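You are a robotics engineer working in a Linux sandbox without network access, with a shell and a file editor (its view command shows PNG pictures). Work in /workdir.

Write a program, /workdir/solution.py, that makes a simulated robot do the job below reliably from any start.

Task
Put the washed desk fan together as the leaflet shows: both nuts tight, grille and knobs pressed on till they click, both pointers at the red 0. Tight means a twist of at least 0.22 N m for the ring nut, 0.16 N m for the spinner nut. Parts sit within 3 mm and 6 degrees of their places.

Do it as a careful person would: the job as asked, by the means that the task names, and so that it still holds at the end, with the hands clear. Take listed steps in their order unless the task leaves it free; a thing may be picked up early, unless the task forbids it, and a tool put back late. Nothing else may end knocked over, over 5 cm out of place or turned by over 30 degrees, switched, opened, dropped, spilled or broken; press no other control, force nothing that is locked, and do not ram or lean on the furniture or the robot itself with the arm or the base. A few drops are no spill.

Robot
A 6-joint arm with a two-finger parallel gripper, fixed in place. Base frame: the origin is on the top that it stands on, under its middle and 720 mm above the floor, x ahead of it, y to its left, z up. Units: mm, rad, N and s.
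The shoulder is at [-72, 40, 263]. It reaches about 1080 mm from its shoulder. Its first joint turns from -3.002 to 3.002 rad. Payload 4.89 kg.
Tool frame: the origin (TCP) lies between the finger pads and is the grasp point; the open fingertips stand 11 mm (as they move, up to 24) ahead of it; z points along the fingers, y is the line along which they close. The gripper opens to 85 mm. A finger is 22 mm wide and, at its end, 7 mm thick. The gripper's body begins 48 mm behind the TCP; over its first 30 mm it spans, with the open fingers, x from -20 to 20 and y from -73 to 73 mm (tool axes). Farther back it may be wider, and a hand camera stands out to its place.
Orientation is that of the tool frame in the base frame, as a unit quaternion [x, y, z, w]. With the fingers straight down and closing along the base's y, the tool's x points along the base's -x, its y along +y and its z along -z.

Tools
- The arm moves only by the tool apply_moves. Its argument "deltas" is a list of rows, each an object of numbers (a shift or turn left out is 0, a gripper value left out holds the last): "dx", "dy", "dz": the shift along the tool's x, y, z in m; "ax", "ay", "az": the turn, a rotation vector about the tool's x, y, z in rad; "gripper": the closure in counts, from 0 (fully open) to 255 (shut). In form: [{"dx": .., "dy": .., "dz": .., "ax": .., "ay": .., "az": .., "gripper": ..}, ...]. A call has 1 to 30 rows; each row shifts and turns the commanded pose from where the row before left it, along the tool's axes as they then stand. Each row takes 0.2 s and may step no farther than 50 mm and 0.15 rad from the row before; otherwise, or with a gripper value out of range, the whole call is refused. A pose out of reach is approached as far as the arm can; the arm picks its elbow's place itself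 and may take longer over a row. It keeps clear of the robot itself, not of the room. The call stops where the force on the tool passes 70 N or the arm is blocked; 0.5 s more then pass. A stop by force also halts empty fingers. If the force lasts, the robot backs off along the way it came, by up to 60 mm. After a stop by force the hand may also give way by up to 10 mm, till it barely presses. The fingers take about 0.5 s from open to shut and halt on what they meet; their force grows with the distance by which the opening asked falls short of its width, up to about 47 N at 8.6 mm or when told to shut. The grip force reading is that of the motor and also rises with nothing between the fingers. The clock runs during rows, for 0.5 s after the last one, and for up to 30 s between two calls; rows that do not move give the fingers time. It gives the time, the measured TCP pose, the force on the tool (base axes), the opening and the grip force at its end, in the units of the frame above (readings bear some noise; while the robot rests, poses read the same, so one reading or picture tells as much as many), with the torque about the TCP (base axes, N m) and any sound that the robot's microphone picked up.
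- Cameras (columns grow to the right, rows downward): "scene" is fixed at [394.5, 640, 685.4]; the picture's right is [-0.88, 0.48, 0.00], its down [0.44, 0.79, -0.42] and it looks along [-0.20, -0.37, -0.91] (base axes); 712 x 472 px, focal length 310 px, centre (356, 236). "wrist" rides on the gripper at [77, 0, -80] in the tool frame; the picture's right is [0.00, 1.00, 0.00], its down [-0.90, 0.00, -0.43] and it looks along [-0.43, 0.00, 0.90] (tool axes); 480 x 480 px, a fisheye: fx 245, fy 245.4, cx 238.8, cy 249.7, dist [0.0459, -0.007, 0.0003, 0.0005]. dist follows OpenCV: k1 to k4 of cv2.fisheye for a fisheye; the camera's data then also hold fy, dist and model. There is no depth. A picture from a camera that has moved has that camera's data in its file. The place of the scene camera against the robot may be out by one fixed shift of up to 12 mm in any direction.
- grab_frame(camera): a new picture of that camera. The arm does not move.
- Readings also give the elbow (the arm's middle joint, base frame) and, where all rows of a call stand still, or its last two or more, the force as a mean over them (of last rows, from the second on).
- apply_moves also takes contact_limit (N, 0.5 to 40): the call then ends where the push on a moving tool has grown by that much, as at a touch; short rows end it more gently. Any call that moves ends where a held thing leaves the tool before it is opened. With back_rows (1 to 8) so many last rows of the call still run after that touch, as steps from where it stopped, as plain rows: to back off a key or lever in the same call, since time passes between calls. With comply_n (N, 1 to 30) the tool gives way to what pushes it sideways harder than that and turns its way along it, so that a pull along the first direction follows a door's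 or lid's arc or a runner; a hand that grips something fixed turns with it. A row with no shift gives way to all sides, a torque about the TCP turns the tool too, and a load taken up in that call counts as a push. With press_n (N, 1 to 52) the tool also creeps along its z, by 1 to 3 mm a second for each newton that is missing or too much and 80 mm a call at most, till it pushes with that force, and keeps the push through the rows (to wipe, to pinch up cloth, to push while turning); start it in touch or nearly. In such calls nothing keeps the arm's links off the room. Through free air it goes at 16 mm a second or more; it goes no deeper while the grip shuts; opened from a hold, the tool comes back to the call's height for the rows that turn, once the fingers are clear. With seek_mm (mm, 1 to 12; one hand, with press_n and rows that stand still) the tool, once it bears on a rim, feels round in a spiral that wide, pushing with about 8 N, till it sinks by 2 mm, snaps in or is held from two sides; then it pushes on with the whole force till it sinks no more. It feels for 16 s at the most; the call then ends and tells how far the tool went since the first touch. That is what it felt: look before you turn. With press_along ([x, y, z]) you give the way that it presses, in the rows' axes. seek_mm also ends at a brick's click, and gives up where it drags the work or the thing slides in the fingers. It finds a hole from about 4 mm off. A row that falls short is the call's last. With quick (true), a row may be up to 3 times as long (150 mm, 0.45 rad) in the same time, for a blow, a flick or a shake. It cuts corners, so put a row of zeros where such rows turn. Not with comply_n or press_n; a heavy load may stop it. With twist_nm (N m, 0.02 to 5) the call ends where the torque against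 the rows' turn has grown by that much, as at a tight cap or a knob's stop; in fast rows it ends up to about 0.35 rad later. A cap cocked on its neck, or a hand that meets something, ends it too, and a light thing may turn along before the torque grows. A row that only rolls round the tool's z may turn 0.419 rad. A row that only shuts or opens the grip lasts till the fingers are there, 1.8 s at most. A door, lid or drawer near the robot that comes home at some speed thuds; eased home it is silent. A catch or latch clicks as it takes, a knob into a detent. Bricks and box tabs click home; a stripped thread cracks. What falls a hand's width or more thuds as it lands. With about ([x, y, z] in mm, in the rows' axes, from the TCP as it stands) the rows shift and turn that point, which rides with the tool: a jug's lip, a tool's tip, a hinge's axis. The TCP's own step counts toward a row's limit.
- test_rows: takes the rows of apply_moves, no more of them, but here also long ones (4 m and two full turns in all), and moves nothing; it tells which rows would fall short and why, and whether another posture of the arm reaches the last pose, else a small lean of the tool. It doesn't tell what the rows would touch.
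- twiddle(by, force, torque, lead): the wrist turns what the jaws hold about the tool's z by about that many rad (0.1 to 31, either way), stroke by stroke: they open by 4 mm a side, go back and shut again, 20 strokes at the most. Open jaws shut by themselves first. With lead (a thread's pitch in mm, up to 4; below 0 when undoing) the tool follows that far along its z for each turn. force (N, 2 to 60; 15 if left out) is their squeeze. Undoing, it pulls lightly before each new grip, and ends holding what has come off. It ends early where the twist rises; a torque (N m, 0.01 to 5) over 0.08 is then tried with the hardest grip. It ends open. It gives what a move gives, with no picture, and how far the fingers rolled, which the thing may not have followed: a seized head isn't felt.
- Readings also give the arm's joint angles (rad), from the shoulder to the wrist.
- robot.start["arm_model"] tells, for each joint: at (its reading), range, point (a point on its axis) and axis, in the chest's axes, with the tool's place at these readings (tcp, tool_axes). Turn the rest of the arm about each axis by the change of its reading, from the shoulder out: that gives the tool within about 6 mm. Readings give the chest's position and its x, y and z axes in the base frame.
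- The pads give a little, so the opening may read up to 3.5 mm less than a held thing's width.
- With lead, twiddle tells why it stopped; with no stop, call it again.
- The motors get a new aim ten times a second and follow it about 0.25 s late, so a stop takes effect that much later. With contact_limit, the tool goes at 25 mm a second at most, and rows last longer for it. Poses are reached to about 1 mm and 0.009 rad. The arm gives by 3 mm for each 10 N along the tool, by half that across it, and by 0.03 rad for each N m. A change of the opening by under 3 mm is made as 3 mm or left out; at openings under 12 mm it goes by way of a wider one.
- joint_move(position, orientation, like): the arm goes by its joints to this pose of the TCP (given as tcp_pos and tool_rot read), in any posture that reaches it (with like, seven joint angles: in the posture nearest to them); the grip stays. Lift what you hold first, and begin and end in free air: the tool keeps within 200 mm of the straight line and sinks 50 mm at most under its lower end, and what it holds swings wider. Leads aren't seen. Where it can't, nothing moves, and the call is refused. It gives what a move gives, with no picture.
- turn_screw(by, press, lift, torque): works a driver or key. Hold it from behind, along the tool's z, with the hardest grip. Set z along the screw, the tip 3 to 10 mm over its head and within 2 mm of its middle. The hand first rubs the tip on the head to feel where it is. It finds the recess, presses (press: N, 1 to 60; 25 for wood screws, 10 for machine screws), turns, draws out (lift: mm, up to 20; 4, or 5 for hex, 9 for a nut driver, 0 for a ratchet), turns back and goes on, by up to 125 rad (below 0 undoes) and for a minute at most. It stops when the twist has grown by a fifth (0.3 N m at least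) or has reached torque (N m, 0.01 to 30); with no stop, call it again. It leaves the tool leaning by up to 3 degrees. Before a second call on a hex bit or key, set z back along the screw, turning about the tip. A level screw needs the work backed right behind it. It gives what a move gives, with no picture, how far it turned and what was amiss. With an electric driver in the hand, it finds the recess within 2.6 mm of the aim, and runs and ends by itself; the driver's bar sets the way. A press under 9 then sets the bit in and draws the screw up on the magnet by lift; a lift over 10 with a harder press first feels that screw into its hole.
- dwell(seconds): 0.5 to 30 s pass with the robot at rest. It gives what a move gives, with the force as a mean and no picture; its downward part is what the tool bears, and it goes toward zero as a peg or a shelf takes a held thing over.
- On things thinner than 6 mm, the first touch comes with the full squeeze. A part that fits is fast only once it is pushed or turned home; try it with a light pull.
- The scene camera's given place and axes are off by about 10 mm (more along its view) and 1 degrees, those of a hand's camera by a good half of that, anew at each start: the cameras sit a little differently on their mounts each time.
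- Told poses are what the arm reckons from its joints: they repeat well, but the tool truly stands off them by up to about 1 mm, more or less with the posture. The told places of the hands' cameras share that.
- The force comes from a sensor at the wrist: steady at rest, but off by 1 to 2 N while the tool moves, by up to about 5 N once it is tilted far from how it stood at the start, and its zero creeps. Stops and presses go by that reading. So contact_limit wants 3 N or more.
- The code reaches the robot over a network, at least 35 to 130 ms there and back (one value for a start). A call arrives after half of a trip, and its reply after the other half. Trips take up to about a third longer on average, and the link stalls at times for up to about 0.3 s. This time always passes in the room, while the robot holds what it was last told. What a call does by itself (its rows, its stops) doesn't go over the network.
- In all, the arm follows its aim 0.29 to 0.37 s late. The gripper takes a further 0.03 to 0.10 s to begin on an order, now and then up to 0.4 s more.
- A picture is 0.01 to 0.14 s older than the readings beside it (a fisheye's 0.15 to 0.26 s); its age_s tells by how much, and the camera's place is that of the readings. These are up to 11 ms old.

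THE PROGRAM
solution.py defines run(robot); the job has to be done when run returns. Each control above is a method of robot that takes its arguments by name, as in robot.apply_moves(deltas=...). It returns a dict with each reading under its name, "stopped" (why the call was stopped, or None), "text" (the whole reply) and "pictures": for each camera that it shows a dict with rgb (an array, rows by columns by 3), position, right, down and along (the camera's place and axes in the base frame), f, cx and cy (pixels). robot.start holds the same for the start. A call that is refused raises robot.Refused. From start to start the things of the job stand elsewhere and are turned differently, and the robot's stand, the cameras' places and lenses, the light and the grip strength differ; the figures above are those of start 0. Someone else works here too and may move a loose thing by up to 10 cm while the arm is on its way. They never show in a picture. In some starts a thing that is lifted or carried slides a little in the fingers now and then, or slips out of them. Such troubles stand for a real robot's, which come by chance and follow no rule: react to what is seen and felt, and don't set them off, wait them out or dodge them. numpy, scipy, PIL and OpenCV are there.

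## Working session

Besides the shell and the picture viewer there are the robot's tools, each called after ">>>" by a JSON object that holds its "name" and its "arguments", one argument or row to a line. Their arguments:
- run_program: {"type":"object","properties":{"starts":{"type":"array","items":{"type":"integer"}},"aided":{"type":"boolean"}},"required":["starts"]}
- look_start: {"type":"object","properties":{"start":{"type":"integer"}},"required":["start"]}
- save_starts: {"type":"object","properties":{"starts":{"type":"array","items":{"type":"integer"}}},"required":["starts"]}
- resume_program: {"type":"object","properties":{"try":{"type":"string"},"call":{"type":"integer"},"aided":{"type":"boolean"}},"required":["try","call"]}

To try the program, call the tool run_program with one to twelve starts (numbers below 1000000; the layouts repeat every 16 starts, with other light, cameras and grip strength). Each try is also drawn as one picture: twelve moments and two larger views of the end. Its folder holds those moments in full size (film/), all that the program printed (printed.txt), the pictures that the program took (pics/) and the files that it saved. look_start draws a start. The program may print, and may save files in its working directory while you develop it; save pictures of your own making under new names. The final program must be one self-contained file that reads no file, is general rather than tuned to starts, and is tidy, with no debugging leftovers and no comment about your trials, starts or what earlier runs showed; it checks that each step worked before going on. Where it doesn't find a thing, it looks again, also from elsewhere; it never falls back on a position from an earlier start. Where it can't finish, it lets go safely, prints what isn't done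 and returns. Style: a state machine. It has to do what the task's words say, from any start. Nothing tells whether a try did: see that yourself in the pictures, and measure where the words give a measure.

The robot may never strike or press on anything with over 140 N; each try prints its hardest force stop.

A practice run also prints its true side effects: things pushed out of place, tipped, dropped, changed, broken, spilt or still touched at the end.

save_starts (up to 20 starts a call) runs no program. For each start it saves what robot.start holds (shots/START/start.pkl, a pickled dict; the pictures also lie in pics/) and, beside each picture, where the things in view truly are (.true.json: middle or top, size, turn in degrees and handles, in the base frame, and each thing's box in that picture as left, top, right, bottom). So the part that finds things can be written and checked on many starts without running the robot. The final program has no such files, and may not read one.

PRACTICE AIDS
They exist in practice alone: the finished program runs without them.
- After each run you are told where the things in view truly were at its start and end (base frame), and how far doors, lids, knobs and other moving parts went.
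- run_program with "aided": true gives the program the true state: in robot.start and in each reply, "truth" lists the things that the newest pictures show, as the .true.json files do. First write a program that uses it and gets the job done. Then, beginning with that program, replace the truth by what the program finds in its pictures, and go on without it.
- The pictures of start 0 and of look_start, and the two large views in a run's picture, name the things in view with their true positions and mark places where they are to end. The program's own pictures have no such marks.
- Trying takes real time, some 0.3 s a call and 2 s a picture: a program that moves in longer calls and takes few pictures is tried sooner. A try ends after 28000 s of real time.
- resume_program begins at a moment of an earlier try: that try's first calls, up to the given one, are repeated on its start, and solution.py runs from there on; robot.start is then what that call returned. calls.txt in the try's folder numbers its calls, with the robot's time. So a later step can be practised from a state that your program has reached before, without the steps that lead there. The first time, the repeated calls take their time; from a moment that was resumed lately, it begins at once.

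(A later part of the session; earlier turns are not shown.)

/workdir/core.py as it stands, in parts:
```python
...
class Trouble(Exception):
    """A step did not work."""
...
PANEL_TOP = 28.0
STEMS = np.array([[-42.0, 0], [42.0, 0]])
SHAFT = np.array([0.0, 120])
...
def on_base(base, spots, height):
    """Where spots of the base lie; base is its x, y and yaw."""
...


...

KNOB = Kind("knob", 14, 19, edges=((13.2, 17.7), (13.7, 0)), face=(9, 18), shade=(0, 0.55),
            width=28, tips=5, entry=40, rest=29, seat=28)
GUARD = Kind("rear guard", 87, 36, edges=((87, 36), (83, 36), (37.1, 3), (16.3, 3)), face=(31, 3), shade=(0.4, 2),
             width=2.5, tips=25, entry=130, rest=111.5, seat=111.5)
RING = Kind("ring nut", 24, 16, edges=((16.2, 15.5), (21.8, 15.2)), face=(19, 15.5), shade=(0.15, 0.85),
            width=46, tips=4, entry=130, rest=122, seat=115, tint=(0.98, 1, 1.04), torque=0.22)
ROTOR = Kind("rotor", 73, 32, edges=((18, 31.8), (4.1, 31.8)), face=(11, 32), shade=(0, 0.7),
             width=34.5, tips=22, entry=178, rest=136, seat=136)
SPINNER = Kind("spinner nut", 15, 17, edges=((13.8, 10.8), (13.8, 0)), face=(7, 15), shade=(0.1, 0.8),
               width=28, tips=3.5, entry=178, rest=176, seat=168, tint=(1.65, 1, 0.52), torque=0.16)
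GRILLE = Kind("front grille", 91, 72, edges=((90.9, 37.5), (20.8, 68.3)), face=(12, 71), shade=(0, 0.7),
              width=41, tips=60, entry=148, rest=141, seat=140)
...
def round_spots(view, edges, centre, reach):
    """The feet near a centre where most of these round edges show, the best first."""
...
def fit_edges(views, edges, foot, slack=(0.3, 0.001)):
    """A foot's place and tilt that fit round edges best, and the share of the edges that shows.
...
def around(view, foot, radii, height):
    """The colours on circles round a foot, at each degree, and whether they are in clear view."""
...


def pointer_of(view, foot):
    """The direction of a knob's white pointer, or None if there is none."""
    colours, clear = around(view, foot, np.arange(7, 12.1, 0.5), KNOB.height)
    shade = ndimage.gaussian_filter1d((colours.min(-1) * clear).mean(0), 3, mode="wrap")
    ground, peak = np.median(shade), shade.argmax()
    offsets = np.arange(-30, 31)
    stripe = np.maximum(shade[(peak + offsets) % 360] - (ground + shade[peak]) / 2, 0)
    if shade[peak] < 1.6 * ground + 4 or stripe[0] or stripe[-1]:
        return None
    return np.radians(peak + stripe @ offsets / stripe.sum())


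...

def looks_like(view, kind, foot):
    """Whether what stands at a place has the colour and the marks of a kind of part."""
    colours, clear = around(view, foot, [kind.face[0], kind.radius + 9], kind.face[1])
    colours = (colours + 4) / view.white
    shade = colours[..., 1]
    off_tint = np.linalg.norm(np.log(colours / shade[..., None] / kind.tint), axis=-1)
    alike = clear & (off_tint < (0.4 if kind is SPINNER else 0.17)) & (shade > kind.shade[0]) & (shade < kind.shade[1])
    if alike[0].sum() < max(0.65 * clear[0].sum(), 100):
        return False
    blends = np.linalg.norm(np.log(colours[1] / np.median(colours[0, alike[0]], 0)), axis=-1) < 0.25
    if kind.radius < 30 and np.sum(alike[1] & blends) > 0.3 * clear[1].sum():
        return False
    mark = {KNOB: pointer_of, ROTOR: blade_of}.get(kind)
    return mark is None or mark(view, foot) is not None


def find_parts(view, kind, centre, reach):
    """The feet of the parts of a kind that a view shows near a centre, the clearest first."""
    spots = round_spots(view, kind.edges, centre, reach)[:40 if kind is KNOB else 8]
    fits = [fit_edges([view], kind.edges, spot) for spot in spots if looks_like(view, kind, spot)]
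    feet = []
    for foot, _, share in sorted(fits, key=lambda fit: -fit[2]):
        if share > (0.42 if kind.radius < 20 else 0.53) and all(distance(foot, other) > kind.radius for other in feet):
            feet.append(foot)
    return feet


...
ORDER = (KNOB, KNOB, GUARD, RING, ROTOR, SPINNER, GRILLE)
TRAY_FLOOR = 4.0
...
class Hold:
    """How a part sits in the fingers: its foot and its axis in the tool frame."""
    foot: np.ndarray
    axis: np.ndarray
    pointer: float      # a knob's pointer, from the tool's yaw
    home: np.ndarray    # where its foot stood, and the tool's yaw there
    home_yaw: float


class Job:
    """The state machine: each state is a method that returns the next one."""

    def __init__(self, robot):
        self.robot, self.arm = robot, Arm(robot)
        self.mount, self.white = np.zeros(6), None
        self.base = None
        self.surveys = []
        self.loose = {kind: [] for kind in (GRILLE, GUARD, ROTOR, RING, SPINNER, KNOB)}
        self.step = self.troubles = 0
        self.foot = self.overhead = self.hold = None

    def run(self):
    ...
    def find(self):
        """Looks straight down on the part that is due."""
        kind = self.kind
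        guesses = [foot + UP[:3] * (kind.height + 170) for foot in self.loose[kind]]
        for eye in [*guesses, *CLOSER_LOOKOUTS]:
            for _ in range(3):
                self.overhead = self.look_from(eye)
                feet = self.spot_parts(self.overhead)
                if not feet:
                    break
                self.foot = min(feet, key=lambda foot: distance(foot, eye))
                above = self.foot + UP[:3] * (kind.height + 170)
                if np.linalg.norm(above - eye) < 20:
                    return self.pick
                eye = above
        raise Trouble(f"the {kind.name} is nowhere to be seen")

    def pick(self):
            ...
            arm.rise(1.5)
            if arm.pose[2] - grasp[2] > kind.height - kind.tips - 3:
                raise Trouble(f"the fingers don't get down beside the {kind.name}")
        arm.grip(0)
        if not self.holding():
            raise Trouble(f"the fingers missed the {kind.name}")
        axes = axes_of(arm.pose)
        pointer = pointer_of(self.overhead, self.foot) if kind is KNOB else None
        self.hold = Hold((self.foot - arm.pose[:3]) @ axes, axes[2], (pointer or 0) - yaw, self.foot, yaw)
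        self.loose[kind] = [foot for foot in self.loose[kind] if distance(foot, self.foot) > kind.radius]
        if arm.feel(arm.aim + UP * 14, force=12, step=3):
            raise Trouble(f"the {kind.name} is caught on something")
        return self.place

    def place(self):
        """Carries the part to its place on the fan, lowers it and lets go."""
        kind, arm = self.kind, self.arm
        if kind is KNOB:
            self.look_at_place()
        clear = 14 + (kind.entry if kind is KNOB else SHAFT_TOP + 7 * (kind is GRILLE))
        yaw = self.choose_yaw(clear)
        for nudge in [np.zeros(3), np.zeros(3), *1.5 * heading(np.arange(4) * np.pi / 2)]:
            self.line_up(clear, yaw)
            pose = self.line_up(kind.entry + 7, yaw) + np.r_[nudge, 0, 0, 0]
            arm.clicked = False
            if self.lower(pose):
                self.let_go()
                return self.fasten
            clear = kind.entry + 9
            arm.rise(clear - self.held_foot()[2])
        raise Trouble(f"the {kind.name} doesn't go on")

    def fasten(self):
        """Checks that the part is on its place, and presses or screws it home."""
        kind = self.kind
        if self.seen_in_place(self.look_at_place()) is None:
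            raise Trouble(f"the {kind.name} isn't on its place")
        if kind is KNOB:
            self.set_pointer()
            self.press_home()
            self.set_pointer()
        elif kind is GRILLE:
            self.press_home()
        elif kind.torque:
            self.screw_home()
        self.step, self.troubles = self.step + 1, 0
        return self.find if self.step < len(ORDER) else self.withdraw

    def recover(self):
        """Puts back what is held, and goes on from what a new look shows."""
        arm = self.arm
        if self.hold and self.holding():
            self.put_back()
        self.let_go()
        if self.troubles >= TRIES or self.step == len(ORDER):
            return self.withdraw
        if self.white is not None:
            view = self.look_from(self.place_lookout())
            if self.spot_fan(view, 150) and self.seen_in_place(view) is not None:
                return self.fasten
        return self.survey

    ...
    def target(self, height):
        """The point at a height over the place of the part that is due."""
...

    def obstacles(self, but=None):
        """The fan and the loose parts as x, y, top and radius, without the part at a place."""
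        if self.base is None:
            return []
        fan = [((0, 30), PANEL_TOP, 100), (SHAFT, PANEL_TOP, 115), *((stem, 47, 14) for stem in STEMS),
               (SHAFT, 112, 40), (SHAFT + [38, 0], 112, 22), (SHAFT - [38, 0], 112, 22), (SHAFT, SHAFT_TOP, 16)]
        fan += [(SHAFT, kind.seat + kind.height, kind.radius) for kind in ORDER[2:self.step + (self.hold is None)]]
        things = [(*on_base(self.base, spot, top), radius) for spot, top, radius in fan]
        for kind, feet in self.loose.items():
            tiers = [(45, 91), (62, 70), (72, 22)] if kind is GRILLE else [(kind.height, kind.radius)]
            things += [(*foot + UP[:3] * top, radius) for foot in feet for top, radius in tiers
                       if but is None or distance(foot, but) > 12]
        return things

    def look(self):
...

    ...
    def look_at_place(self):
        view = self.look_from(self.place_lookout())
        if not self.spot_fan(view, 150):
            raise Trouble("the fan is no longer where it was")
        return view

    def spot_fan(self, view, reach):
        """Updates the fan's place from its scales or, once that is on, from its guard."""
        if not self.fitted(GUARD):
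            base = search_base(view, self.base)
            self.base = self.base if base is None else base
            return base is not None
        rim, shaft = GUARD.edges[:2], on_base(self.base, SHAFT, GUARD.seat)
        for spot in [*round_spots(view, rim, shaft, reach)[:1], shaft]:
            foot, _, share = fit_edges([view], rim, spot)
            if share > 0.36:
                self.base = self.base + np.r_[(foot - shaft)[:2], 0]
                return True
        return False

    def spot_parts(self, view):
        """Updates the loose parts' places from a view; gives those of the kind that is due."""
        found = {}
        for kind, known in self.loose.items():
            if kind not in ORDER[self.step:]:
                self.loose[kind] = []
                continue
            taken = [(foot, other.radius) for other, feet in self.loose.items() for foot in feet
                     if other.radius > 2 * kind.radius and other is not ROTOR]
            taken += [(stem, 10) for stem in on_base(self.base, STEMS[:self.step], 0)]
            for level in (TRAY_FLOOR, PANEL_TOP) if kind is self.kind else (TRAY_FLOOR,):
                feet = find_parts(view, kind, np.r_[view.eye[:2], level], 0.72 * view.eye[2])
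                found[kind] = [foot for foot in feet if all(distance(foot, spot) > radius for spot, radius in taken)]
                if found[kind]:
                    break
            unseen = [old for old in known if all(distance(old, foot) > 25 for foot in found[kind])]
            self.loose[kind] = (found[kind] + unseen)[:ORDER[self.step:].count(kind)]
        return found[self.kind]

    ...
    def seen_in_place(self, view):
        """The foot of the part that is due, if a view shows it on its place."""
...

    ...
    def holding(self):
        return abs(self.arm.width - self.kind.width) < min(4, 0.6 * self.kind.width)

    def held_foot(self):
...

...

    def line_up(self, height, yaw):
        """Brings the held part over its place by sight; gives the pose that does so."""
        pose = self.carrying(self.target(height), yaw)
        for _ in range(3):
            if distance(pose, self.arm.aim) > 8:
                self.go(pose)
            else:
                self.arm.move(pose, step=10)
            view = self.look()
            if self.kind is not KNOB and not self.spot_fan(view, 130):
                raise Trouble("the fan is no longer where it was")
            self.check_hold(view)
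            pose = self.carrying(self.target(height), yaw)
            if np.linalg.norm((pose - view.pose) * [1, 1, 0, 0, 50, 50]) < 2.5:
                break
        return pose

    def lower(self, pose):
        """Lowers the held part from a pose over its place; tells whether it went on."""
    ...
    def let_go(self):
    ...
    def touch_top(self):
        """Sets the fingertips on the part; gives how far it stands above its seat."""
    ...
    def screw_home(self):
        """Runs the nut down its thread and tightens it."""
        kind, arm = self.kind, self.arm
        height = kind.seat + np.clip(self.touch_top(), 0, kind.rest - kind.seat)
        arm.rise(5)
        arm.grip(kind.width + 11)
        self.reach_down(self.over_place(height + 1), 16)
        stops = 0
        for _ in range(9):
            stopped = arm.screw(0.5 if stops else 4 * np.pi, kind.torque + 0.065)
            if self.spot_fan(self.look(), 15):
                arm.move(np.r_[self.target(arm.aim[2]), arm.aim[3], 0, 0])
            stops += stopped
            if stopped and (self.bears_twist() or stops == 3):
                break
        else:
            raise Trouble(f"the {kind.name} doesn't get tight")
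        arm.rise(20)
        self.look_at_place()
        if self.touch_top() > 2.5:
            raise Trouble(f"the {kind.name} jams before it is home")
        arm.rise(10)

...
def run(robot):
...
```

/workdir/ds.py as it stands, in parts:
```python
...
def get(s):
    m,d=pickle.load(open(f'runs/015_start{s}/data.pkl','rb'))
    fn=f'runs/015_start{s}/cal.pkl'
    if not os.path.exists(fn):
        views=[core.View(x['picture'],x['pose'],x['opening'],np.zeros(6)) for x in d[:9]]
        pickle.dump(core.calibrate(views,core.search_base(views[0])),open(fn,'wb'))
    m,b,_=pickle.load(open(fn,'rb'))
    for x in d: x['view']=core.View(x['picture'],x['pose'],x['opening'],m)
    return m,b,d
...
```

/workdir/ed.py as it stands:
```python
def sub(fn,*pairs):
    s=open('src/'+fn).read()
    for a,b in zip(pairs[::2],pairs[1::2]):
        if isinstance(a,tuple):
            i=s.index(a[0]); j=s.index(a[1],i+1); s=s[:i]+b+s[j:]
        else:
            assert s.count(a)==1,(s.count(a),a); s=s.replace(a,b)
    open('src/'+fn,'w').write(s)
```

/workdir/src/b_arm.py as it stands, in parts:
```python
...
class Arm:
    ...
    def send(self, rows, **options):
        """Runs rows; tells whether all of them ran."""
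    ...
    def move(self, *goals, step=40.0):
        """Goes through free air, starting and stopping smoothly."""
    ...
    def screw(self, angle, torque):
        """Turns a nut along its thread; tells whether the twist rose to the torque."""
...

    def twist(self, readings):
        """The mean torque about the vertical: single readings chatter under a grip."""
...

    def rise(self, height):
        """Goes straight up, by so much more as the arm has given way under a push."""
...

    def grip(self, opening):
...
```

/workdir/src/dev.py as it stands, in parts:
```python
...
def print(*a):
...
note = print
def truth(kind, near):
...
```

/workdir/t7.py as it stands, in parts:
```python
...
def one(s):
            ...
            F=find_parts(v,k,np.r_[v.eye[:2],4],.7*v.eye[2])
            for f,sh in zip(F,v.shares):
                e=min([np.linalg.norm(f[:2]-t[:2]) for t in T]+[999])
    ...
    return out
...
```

View /workdir/pics/v.png

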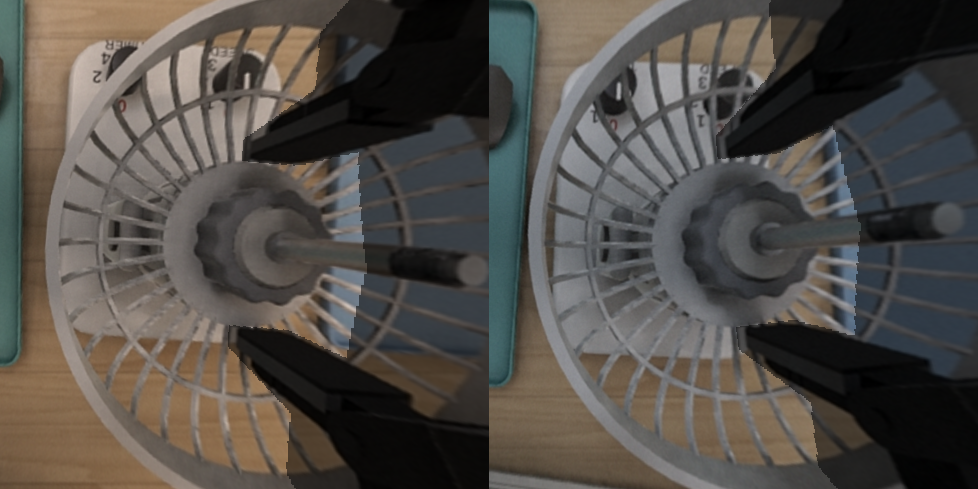

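```bash
cd /workdir && python - <<'E'
from ed import sub
sub('e_parts.py','shade=(0, 0.55)','shade=(0, 0.8)','shade=(0.15, 0.85)','shade=(0.15, 1.1)','face=(11, 32), shade=(0, 0.7)','face=(11, 32), shade=(0, 0.9)','face=(12, 71), shade=(0, 0.7)','face=(12, 71), shade=(0, 0.9)','shade=(0.1, 0.8)','shade=(0.1, 1)',
'def looks_like','''def lobe_of(view, foot):
    """The direction of one of a ring nut's twelve lobes, or None if there are none."""
    colours, clear = around(view, foot, [21.7, 22.3, 22.9], RING.height - 0.5)
    waves = np.fft.rfft(fine_detail(colours, clear, 12).mean(0), axis=0)
    power = (np.abs(waves) ** 2).sum(-1)
    return -np.angle(waves[12, 0]) / 12 if power[11:14].sum() > 0.3 * power.sum() else None


def guard_turn(before, after):
    """How far the guard's 36 spokes turned between two sightings, each a view and its foot."""
    waves = [np.fft.rfft(fine_detail(*around(view, foot, np.arange(41.0, 62), 2.5), 4), axis=1)[:, 30:43]
             for view, foot in (before, after)]
    return np.angle(np.sum(waves[0] * waves[1].conj())) / 36


def looks_like''',
'def pointer_of','''def fine_detail(colours, clear, degrees):
    """What is left of the colours on circles without changes slower than so many degrees."""
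    shades = np.log(colours + 10)
    clear = ndimage.minimum_filter1d(clear, 3 * degrees, mode="wrap")
    return (shades - ndimage.gaussian_filter1d(shades, degrees, axis=1, mode="wrap")) * clear[..., None]


def pointer_of''',
('    blends = ','    return mark is None'),'''    blends = np.linalg.norm(np.log(colours[1] / np.median(colours[0, alike[0]], 0)), axis=-1) < 0.25
    if kind in (KNOB, SPINNER) and np.sum(alike[1] & blends) > 0.3 * clear[1].sum():
        return False
    mark = {KNOB: pointer_of, ROTOR: blade_of, RING: lobe_of}.get(kind)
''',
'0.42 if kind.radius < 20 else 0.53','0.4 if kind.radius < 30 else 0.52')
sub('b_arm.py',('    def twist(','    def rise('),'''    def twists(self, count):
        """Some readings of the torque about the vertical."""
        return np.array([self.robot.dwell(seconds=0.5)["moment"][2] for _ in range(count)])

''')
sub('f_job.py',
('    pointer: float ','\n\nclass Job'),'''    pointer: float   # a knob's pointer, from the tool's yaw
''',
'''        self.foot = self.overhead = self.hold = None
''','''        self.foot = self.overhead = None   # the part that is due, and the view down on it
        self.home = None                   # the foot and the yaw of its last grasp off the fan
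        self.hold = None
        self.placed = False
''',
'(pointer or 0) - yaw, self.foot, yaw)','''(pointer or 0) - yaw)
        if self.foot[2] < PANEL_TOP / 2 or self.home is None:
            self.home = self.foot, yaw''',
('            self.line_up(clear, yaw)','        raise Trouble(f"the {kind.name} doesn\'t go on'),'''            self.line_up(clear, yaw, watch_fan=kind is not KNOB)
            pose = self.line_up(kind.entry + 7, yaw, watch_fan=False) + np.r_[nudge, 0, 0, 0]
            arm.clicked = False
            if self.lower(pose):
                self.let_go()
                return self.fasten
            arm.rise(kind.entry + 9 - self.held_foot()[2])
''',
'''        kind = self.kind
        if self.seen_in_place(self.look_at_place()) is None:
''','''        kind, self.placed = self.kind, True
        if self.seen_in_place(self.look_at_place()) is None:
''',
'self.step, self.troubles = self.step + 1, 0','self.step, self.troubles, self.placed, self.home = self.step + 1, 0, False, None',
'''            if self.spot_fan(view, 150) and self.seen_in_place(view) is not None:
                return self.fasten
''','''            if self.kind is not GRILLE:
                self.spot_fan(view, 150)
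            if self.seen_in_place(view) is not None:
                return self.fasten
        self.placed = False
''',
'self.step + (self.hold is None)','self.step + self.placed',
'        if not self.spot_fan(view, 150):','        if self.kind is not GRILLE and not self.spot_fan(view, 150):',
('        for spot in [*round_spots(view, rim','    def spot_parts'),'''        foot, _, share = fit_edges([view], rim, shaft)
        for spot in round_spots(view, rim, shaft, reach)[:1] if share < 0.6 else []:
            other, _, other_share = fit_edges([view], rim, spot)
            if other_share > share + 0.15:
                foot, share = other, other_share
        note('   rim', foot - shaft, share)
        if share > 0.3:
            self.base = self.base + np.r_[(foot - shaft)[:2], 0]
        return share > 0.3

''',
'(TRAY_FLOOR, PANEL_TOP) if','(TRAY_FLOOR, PANEL_TOP, kind.rest) if',
'        return abs(self.arm.width - self.kind.width) < min(4, 0.6 * self.kind.width)','        return max(self.kind.width - 5, 0.9) < self.arm.width < self.kind.width + 5',
'def line_up(self, height, yaw):','def line_up(self, height, yaw, watch_fan):',
'if self.kind is not KNOB and not self.spot_fan(view, 130)','if watch_fan and not self.spot_fan(view, 130)',
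('        stops = 0\n','\n\ndef run'),'''        for _ in range(7):
            snug = arm.screw(4 * np.pi, kind.torque + 0.065)
            note('screw', arm.pose, arm.last['stopped'], arm.last.get('fingers rolled'))
            if self.spot_fan(self.look(), 15):
                arm.move(np.r_[self.target(arm.aim[2]), arm.aim[3], 0, 0])
            note('   shaft', self.target(0), truth(kind, self.target(0)), truth(None, self.target(0)))
            if snug and self.tighten():
                break
        else:
            raise Trouble(f"the {kind.name} doesn't get tight")
        arm.rise(20)
        self.look_at_place()
        note('   shaft', self.target(0), truth(kind, self.target(0)), truth(None, self.target(0)))
        if self.touch_top() > 2.5:
            raise Trouble(f"the {kind.name} jams before it is home")
        arm.rise(10)

    def tighten(self):
        """Turns the nut on a little at a time; tells whether it bears the twist asked.

        Torque readings chatter under a hard grip, so all of several have to show it.
        The fan's starting to turn along on the table, which takes more twist, shows it too.
        """
        kind, arm = self.kind, self.arm
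        zero, sightings, tight = arm.twists(2).mean(), [], False
        arm.grip(0)
        while len(sightings) < 12 and not tight:
            if sightings:
                arm.send([{"az": 0.013}] * 4)
            view = self.look()
            self.spot_fan(view, 15)
            sightings.append((view, self.target(GUARD.seat)))
            note('twist', arm.last['moment'][2] - zero, len(sightings) > 1 and np.degrees(guard_turn(*sightings[-2:])), truth(kind, view.pose), truth(None, view.pose))
            tight = len(sightings) > 1 and (guard_turn(*sightings[-2:]) < -0.023
                                            or arm.twists(6).min() - zero > kind.torque + 0.02)
        arm.grip(kind.width + 11)
        arm.aim = arm.pose
        return tight
''')
E
sh mk.sh; sed -i 's/for f,sh in zip(F,v.shares):/for f,sh in zip(F,[fit_edges([v],k.edges,f)[2] for f in F]):/' t7.py; sed -i 's/core.search_base(views\[0\])/core.search_base(views[0],None)/' ds.py; python t7.py | cut -c1-400; python - <<'E'
import ds,util,glob
from core import *
for r in ['018_start8']+[f'022_start{s}' for s in (2,3,5,9,11,14)]:
    o=[]
    for i,x in enumerate(ds.run(r)):
        if 'fasten look_at_place' in x['tag'] or 'set_pointer' in x['tag']:
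            k=ORDER[x['step']]; p=on_base(x['base'],STEMS[x['step']] if k is KNOB else SHAFT,k.rest); F=find_parts(x['view'],k,p,10)
            o.append(f"{k.name[:3]}{int(100*fit_edges([x['view']],k.edges,F[0])[2]) if F else '--'}")
    print(r,*o)
E
```

```text
pointer knob ok 67 [0.41 0.45 0.55 0.56 0.65 0.67]
    FP 20 ['2 12 0.41 front gri 41', '3 7 0.46 rear guar 77', '3 7 0.42 rear guar 81', '3 12 0.54 front gri 69', '3 15 0.49 rear guar 62', '5 7 0.56 rear guar 52', '5 7 0.45 rear guar 47', '5 12 0.48 front gri 63', '9 12 0.47 front gri 44', '9 12 0.42 front gri 65', '11 17 0.74 rear guar 55', '11 18 0.45 rear guar 55', '12 7 0.43 rear guar 72', '12 7 0.4 rear guar 78']
    MISS 1 ['5 7 survey']
rear guard ok 28 [0.62 0.67 0.72 0.79 0.82 0.82]
    FP 0 []
    MISS 0 []
ring nut ok 44 [0.62 0.65 0.66 0.66 0.67 0.67]
    FP 4 ['3 20 0.46 rear guar 47', '5 20 0.36 rear guar 44', '14 21 0.38 rear guar 50', '26 15 0.5 rear guar 56']
    MISS 0 []
three-winged rotor ok 39 [0.57 0.59 0.66 0.66 0.67 0.67]
    FP 0 []
    MISS 0 []
spinner nut ok 32 [0.56 0.56 0.57 0.61 0.61 0.65]
    FP 0 []
    MISS 0 []
front grille ok 24 [0.62 0.64 0.66 0.67 0.68 0.7 ]
    FP 0 []
    MISS 0 []
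018_start8 kno74 kno97 kno91 kno91 kno100 kno94 kno91 kno97 rea75 rin69 rot68 spi70 fro92
022_start2 kno78 kno97 kno94 kno94 kno94 kno97 rea75 rin48 rin55 rot67 spi81 fro93 fro90
022_start3 kno80 kno97 kno94 kno100 kno97 kno94 rea72 rin60 rot75 spi75 fro--
022_start5 kno78 kno97 kno94 kno100 kno100 kno97 kno94 kno97 rea74 rin62 rot67 spi94 fro91
022_start9 kno75 kno97 kno97 kno76 kno97 kno100 kno75 kno94 kno97 kno76 kno97 kno100 kno78 kno97 kno97 kno76 kno94 kno97 kno100 kno97 kno97 kno97 rea83 rin57 rin47 rin52
022_start11 kno76 kno97 kno97 kno97 kno100 kno97 kno100 rea81 rin63 rot64 spi64 fro91
022_start14 kno75 kno89 kno97 kno97 kno100 kno94 kno97 kno100 rea71 rin65 rot67 spi70 fro88
```

```bash
cd /workdir && ls && cat mk.sh && wc -l src/*.py && cat src/a_head.py src/b_arm.py src/c_view.py
```

```text
ba0.py
ba1.py
ba2.py
ba3.py
core.py
ds.py
ed.py
exp1.py
exp10.py
exp11.py
exp12.py
exp13.py
exp2.py
exp3.py
exp4.py
exp5.py
exp6.py
exp7.py
exp8.py
exp9.py
lg.sh
lib.py
m8.npy
mk.sh
pics
rec.pkl
rep.py
runs
shots
solution.py
src
start0
t1.py
t2.py
t3.py
t4.py
t5.py
t6.py
t7.py
t8.py
util.py
v1.py
v2.py
v3.py
v5.py
v6.py
cat src/[a-z]_*.py | grep -v '^ *note(' > core.py
cat src/[a-z]_*.py src/dev.py > solution.py
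python -c "import core"
   61 src/a_head.py
  193 src/b_arm.py
   63 src/c_view.py
  104 src/d_base.py
   32 src/dev.py
  188 src/e_parts.py
  527 src/f_job.py
 1168 total
"""Puts the desk fan together in the leaflet's order.

Order: both knobs, rear guard, ring nut, rotor, spinner nut, front grille.
The hand camera is first calibrated on the scales printed on the fan's base.
Each part then passes through the states FIND, PICK, PLACE and FASTEN, and
each state checks its own result. Lengths are in mm, angles in rad.

A pose is [x, y, z, yaw, roll, lean]: yaw is the direction from the hand
camera to the fingers, lean a turn about the line along which they close.
"""
from dataclasses import dataclass

import cv2
import numpy as np
from scipy import ndimage
from scipy.optimize import least_squares
from scipy.spatial.transform import Rotation

UP, SPIN = np.eye(6)[2:4]
FINGERS_DOWN = np.diag([-1.0, 1, -1])


class Trouble(Exception):
    """A step did not work."""


def wrap(angle):
    return (angle + np.pi) % (2 * np.pi) - np.pi


def distance(one, other):
    """How far apart two places are, seen from above."""
    return np.hypot(one[0] - other[0], one[1] - other[1])


def heading(angle):
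    return np.stack([np.cos(angle), np.sin(angle), np.zeros_like(angle)], -1)


def turn(vector):
    return cv2.Rodrigues(np.array(vector, float))[0]


def axes_of(pose):
    """The tool's axes, as columns, at a pose."""
    return turn([0, 0, pose[3]]) @ turn([pose[4], pose[5], 0]) @ FINGERS_DOWN


def pose_of(position, axes, yaw_near):
    """The pose with these axes whose yaw lies nearest to yaw_near."""
    x, y, z, w = Rotation.from_matrix(axes @ FINGERS_DOWN).as_quat()
    yaw = yaw_near + wrap(2 * np.arctan2(z, w) - yaw_near)
    tilt = Rotation.from_matrix(turn([0, 0, -yaw]) @ axes @ FINGERS_DOWN).as_rotvec()
    return np.r_[position, yaw, tilt[:2]]


def tip_reach(opening):
    """How far the fingertips stand ahead of the TCP: they swing on an arc."""
    return np.sqrt(57.0 ** 2 - (opening / 2 - 6) ** 2) - 33


# ---------------------------------------------------------------- the arm

STILL = {"dx": 0.0}
PITCH = 1.0         # of both threads
FREE_RADIUS = 420   # nearer than this to its first joint, the arm has to stay low


class Arm:
    """Moves to poses in the base frame and keeps track of the commanded one."""

    def __init__(self, robot):
        self.robot = robot
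        self.last = robot.start
        model = robot.start["arm_model"]
        chest = np.array(robot.start["chest position"])
        point, axis = np.array(model["point"]) + chest, np.array(model["axis"])
        tcp = np.array(model["tcp"]) + chest
        self.pivot = point[0]
        self.side = (tcp - point[0]) @ axis[1]
        self.span = sum(np.linalg.norm(np.cross(point[j] - point[i], axis[1]))
                        for i, j in ((1, 3), (3, 4)))
        self.hand_length = (tcp - point[5]) @ axis[6]
        self.wrist_length = abs((tcp - point[5]) @ axis[5])
        self.roll_limit = model["range"][6][1] - 0.12
        self.aim = self.pose
        self.clicked = False

    @property
    def pose(self):
        joints = self.last["joint angles"]
        axes = Rotation.from_quat(self.last["tool_rot"]).as_matrix()
        return pose_of(self.last["tcp_pos"], axes, joints[0] - joints[6])

    @property
    def width(self):
        return self.last["width"]

    def polar(self, place):
        x, y = place[0] - self.pivot[0], place[1] - self.pivot[1]
        return np.hypot(x, y), np.arctan2(y, x)

    def swing(self, place):
        """The first joint's angle with the wrist over a place."""
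        radius, bearing = self.polar(place)
        return bearing - np.arcsin(min(1.0, self.side / radius))

    def at(self, position, yaw, lean=0.0):
        """A pose, with its yaw in the turn that the last joint covers."""
        middle = self.swing(position)
        return np.r_[position, middle + wrap(yaw - middle), 0, lean]

    def easy(self, pose):
        """Whether a pose keeps the elbow bent and the last joint off its stops."""
        axes = axes_of(pose)
        wrist = pose[:3] - self.hand_length * axes[:, 2]
        swing = self.swing(wrist)
        across = heading(swing + np.pi / 2)
        outward = np.cross(axes[:, 2], across)
        outward /= np.linalg.norm(outward)
        joint = wrist - self.wrist_length * outward - self.side * across
        roll = np.arctan2(outward @ axes[:, 1], -outward @ axes[:, 0])
        return (np.linalg.norm(joint - self.pivot) < self.span - 10
                and abs(roll) < self.roll_limit and abs(swing - pose[3] - roll) < 1)

    def reaches(self, *poses):
        """Whether the arm can go to these poses, one after the other."""
        if not all(self.easy(pose) for pose in poses):
            return False
        if all(self.polar(pose)[0] >= FREE_RADIUS for pose in poses):
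            return True
        path = [*self.arc(self.aim, self.outside(poses[0]), 5), *poses]
        return "would fall short" not in self.robot.test_rows(deltas=self.rows(path))["text"]

    def outside(self, pose):
        radius, bearing = self.polar(pose)
        return pose + np.r_[max(0, FREE_RADIUS - radius) * heading(bearing), 0, 0, 0]

    def arc(self, start, goal, count):
        """Poses from start to goal on a curve round the first joint."""
        path = np.linspace(start, goal, count)
        radius, bearing = np.linspace(self.polar(start), self.polar(goal), count).T
        path[:, :2] = self.pivot[:2] + radius[:, None] * heading(bearing)[:, :2]
        return path

    @staticmethod
    def rows(path):
        rows = []
        for before, after in zip(path, path[1:]):
            axes = axes_of(before)
            shift = axes.T @ (after[:3] - before[:3]) / 1000
            twist = Rotation.from_matrix(axes.T @ axes_of(after)).as_rotvec()
            rows.append(dict(zip(("dx", "dy", "dz", "ax", "ay", "az"), map(float, [*shift, *twist]))))
        return rows

    def send(self, rows, **options):
        """Runs rows; tells whether all of them ran."""
        for first in range(0, len(rows), 30):
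            self.last = self.robot.apply_moves(deltas=rows[first:first + 30], **options)
            self.clicked |= any(sound in str(self.last.get("heard")) for sound in ("snap", "click"))
            if self.last["stopped"] or "out of reach" in self.last["text"]:
                self.aim = self.pose
                return False
        return True

    def move(self, *goals, step=40.0):
        """Goes through free air, starting and stopping smoothly."""
        corners = np.array([self.aim, *goals])
        legs = np.diff(corners, axis=0)
        time = np.r_[0, np.cumsum(1e-6 + np.maximum(np.linalg.norm(legs[:, :3], axis=1) / step,
                                                    np.linalg.norm(legs[:, 3:], axis=1) / 0.13))]
        count = int(np.ceil(time[-1]))
        pace = np.convolve(np.ones(count), np.ones(min(count, 3)))
        ticks = np.r_[0, np.cumsum(pace)] / pace.sum() * time[-1]
        path = np.stack([np.interp(ticks, time, column) for column in corners.T], 1)
        if not self.send(self.rows(path) + [STILL] * 2):
            raise Trouble(self.last["stopped"] or "a pose is out of reach")
        self.aim = corners[-1] + 0.7 * (self.pose - corners[-1])

    def ease_down(self, goal, drop=6.0):
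        """Comes down on a pose in short steps, each of which takes out the error left."""
        for share in (0.66, 0.33, 0.0):
            self.move(goal + UP * drop * share, step=20)

    def feel(self, goal, force=4.0, step=1.0):
        """Goes slowly toward a pose; tells whether it touched something on the way."""
        count = int(np.ceil(np.linalg.norm(goal[:3] - self.aim[:3]) / step)) + 1
        if self.send(self.rows(np.linspace(self.aim, goal, count + 1)) + [STILL], contact_limit=force):
            self.aim = goal.copy()
            return False
        if "force" not in (self.last["stopped"] or ""):
            raise Trouble(self.last["stopped"] or "a pose is out of reach")
        return True

    def press(self, force, **options):
        """Pushes straight down."""
        down = -axes_of(self.pose)[2]
        self.send([STILL] * 8, press_n=force, press_along=[float(part) for part in down], **options)
        self.aim = self.pose

    def screw(self, angle, torque):
        """Turns a nut along its thread; tells whether the twist rose to the torque."""
        self.last = self.robot.twiddle(by=angle, force=20, torque=torque, lead=float(np.sign(angle)) * PITCH)
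        self.aim = self.pose
        return "torque asked" in (self.last["stopped"] or "")

    def twists(self, count):
        """Some readings of the torque about the vertical."""
        return np.array([self.robot.dwell(seconds=0.5)["moment"][2] for _ in range(count)])

    def rise(self, height):
        """Goes straight up, by so much more as the arm has given way under a push."""
        give = 0.45 * max(0.0, self.last["contact_force"][2] - 2)
        self.move(self.aim + UP * (height + give), step=15)
        self.aim = self.pose

    def grip(self, opening):
        counts = int(round(255 * (1 - min(opening, 85) / 85)))
        self.send([{"gripper": counts}, STILL, STILL])

    def travel(self, goal, obstacles, floor, load=()):
        """Goes to a pose no higher than the hand and its load need to clear all things."""
        stops = [self.aim, self.outside(self.aim), self.outside(goal), goal]
        if np.linalg.norm(goal[:2] - self.aim[:2]) < 40:
            stops = [self.aim, goal]
        path = np.concatenate([self.arc(a, b, 25) for a, b in zip(stops, stops[1:])])
        body = np.array([*hand_shape(self.width), *load])
        need = np.array([pose[2] - clearance(pose, body, obstacles, floor, 12) for pose in path])
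        run = np.r_[0, np.cumsum(np.linalg.norm(np.diff(path[:, [0, 1, 3]] * [1, 1, 80], axis=0), axis=1))]
        need = ndimage.maximum_filter1d(need, 3)
        ramps = need[None] - 1.5 * np.abs(run[:, None] - run[None])
        path[:, 2] = np.maximum(path[:, 2], ramps.max(1))
        self.move(*path, goal, step=32 if len(load) else 45)


def hand_shape(opening):
    """The hand's underside as discs: x, y, z in the tool frame, and radius."""
    pairs = [(opening / 2 + 4, tip_reach(opening), 12), (opening / 2 + 16, tip_reach(opening) - 32, 18),
             (opening / 4 + 30, -38, 24)]
    return [(0, side * y, z, radius) for y, z, radius in pairs for side in (-1, 1)] + [
        (0, 0, -48, 40), (80, 0, -60, 30), (-45, 0, -80, 28), (0, 0, -175, 170)]


def clearance(pose, body, obstacles, floor=-np.inf, margin=0.0):
    """How far a body of discs could sink from a pose. An obstacle is x, y, top, radius."""
    points = pose[:3] + body[:, :3] @ axes_of(pose).T
    room = points[:, 2].min() - floor
    for x, y, top, radius in obstacles:
        over = np.hypot(points[:, 0] - x, points[:, 1] - y) < radius + body[:, 3] + margin
        if over.any():
            room = min(room, points[over, 2].min() - top - margin)
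    return room


# ---------------------------------------------------------------- pictures

CAMERA = np.array([77.0, 0, -80])   # roughly where the hand camera is, in the tool frame


class View:
    """A picture of the hand camera; mount is the camera's error of place and aim."""

    def __init__(self, picture, pose, opening, mount, white=None):
        self.picture, self.pose, self.opening, self.white = picture, pose, opening, white
        self.rgb = picture["rgb"].astype(np.float32)
        self.set_mount(mount)
        self.clear = self.clear_mask()

    def set_mount(self, mount):
        told = np.array([self.picture[name] for name in ("right", "down", "along")]).T
        self.eye = self.picture["position"] + told @ mount[:3]
        self.axes = told @ turn(mount[3:])

    def project(self, points):
        lens = self.picture
        local = (points - self.eye) @ self.axes
        off_axis = np.maximum(np.hypot(local[..., 0], local[..., 1]), 1e-9)
        angle = np.arctan2(off_axis, local[..., 2])
        scale = angle * np.polyval([*lens["dist"][::-1], 1], angle ** 2) / off_axis
        return local[..., :2] * scale[..., None] * [lens["f"], lens["fy"]] + [lens["cx"], lens["cy"]]

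    def clear_mask(self):
        """1 where the picture shows neither the hand nor the lens's dark corners."""
        mask = np.zeros(self.rgb.shape[:2], np.uint8)
        cv2.circle(mask, (int(self.picture["cx"]), int(self.picture["cy"])), int(1.1 * self.picture["f"]), 1, -1)
        gap, tip = self.opening / 2, tip_reach(self.opening)
        cuts = [(11.5, gap, gap + 8, tip), (11.5, gap, gap + 14, tip - 34), (18, gap - 1, gap + 24, tip - 36),
                (20, gap / 2 - 4, gap / 4 + 58, -45), (38, 0, 75, -50), (38, 0, 75, -75)]
        for side in (-1, 1):
            for pair in zip(cuts, cuts[1:]):
                corners = [(sign * x, side * y, z) for x, *ys, z in pair for y in ys for sign in (-1, 1)]
                pixels = self.project(self.pose[:3] + np.array(corners) @ axes_of(self.pose).T)
                cv2.fillConvexPoly(mask, cv2.convexHull(np.round(pixels).astype(np.int32)), 0)
        return mask.astype(np.float32)

    def sample(self, pixels):
        """The colours at a grid of pixels, and whether each is in clear view."""
        grid = pixels.astype(np.float32)
        return (np.maximum(cv2.remap(self.rgb, grid, None, cv2.INTER_CUBIC), 0),
                cv2.remap(self.clear, grid, None, cv2.INTER_LINEAR) > 0.99)

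    def plan(self, centre, reach, grain, yaw=0.0):
        """A level square seen from straight above: colours, clear view and each cell's place."""
        steps = np.arange(-round(reach / grain), round(reach / grain) + 1) * grain
        places = centre + steps[None, :, None] * heading(yaw) + steps[:, None, None] * heading(yaw + np.pi / 2)
        return *self.sample(self.project(places)), places


def disc(radius):
    size = 2 * int(radius) + 1
    return cv2.getStructuringElement(cv2.MORPH_ELLIPSE, (size, size))


def blur(image, sigma):
    return cv2.GaussianBlur(image.astype(np.float32), (0, 0), sigma)
```

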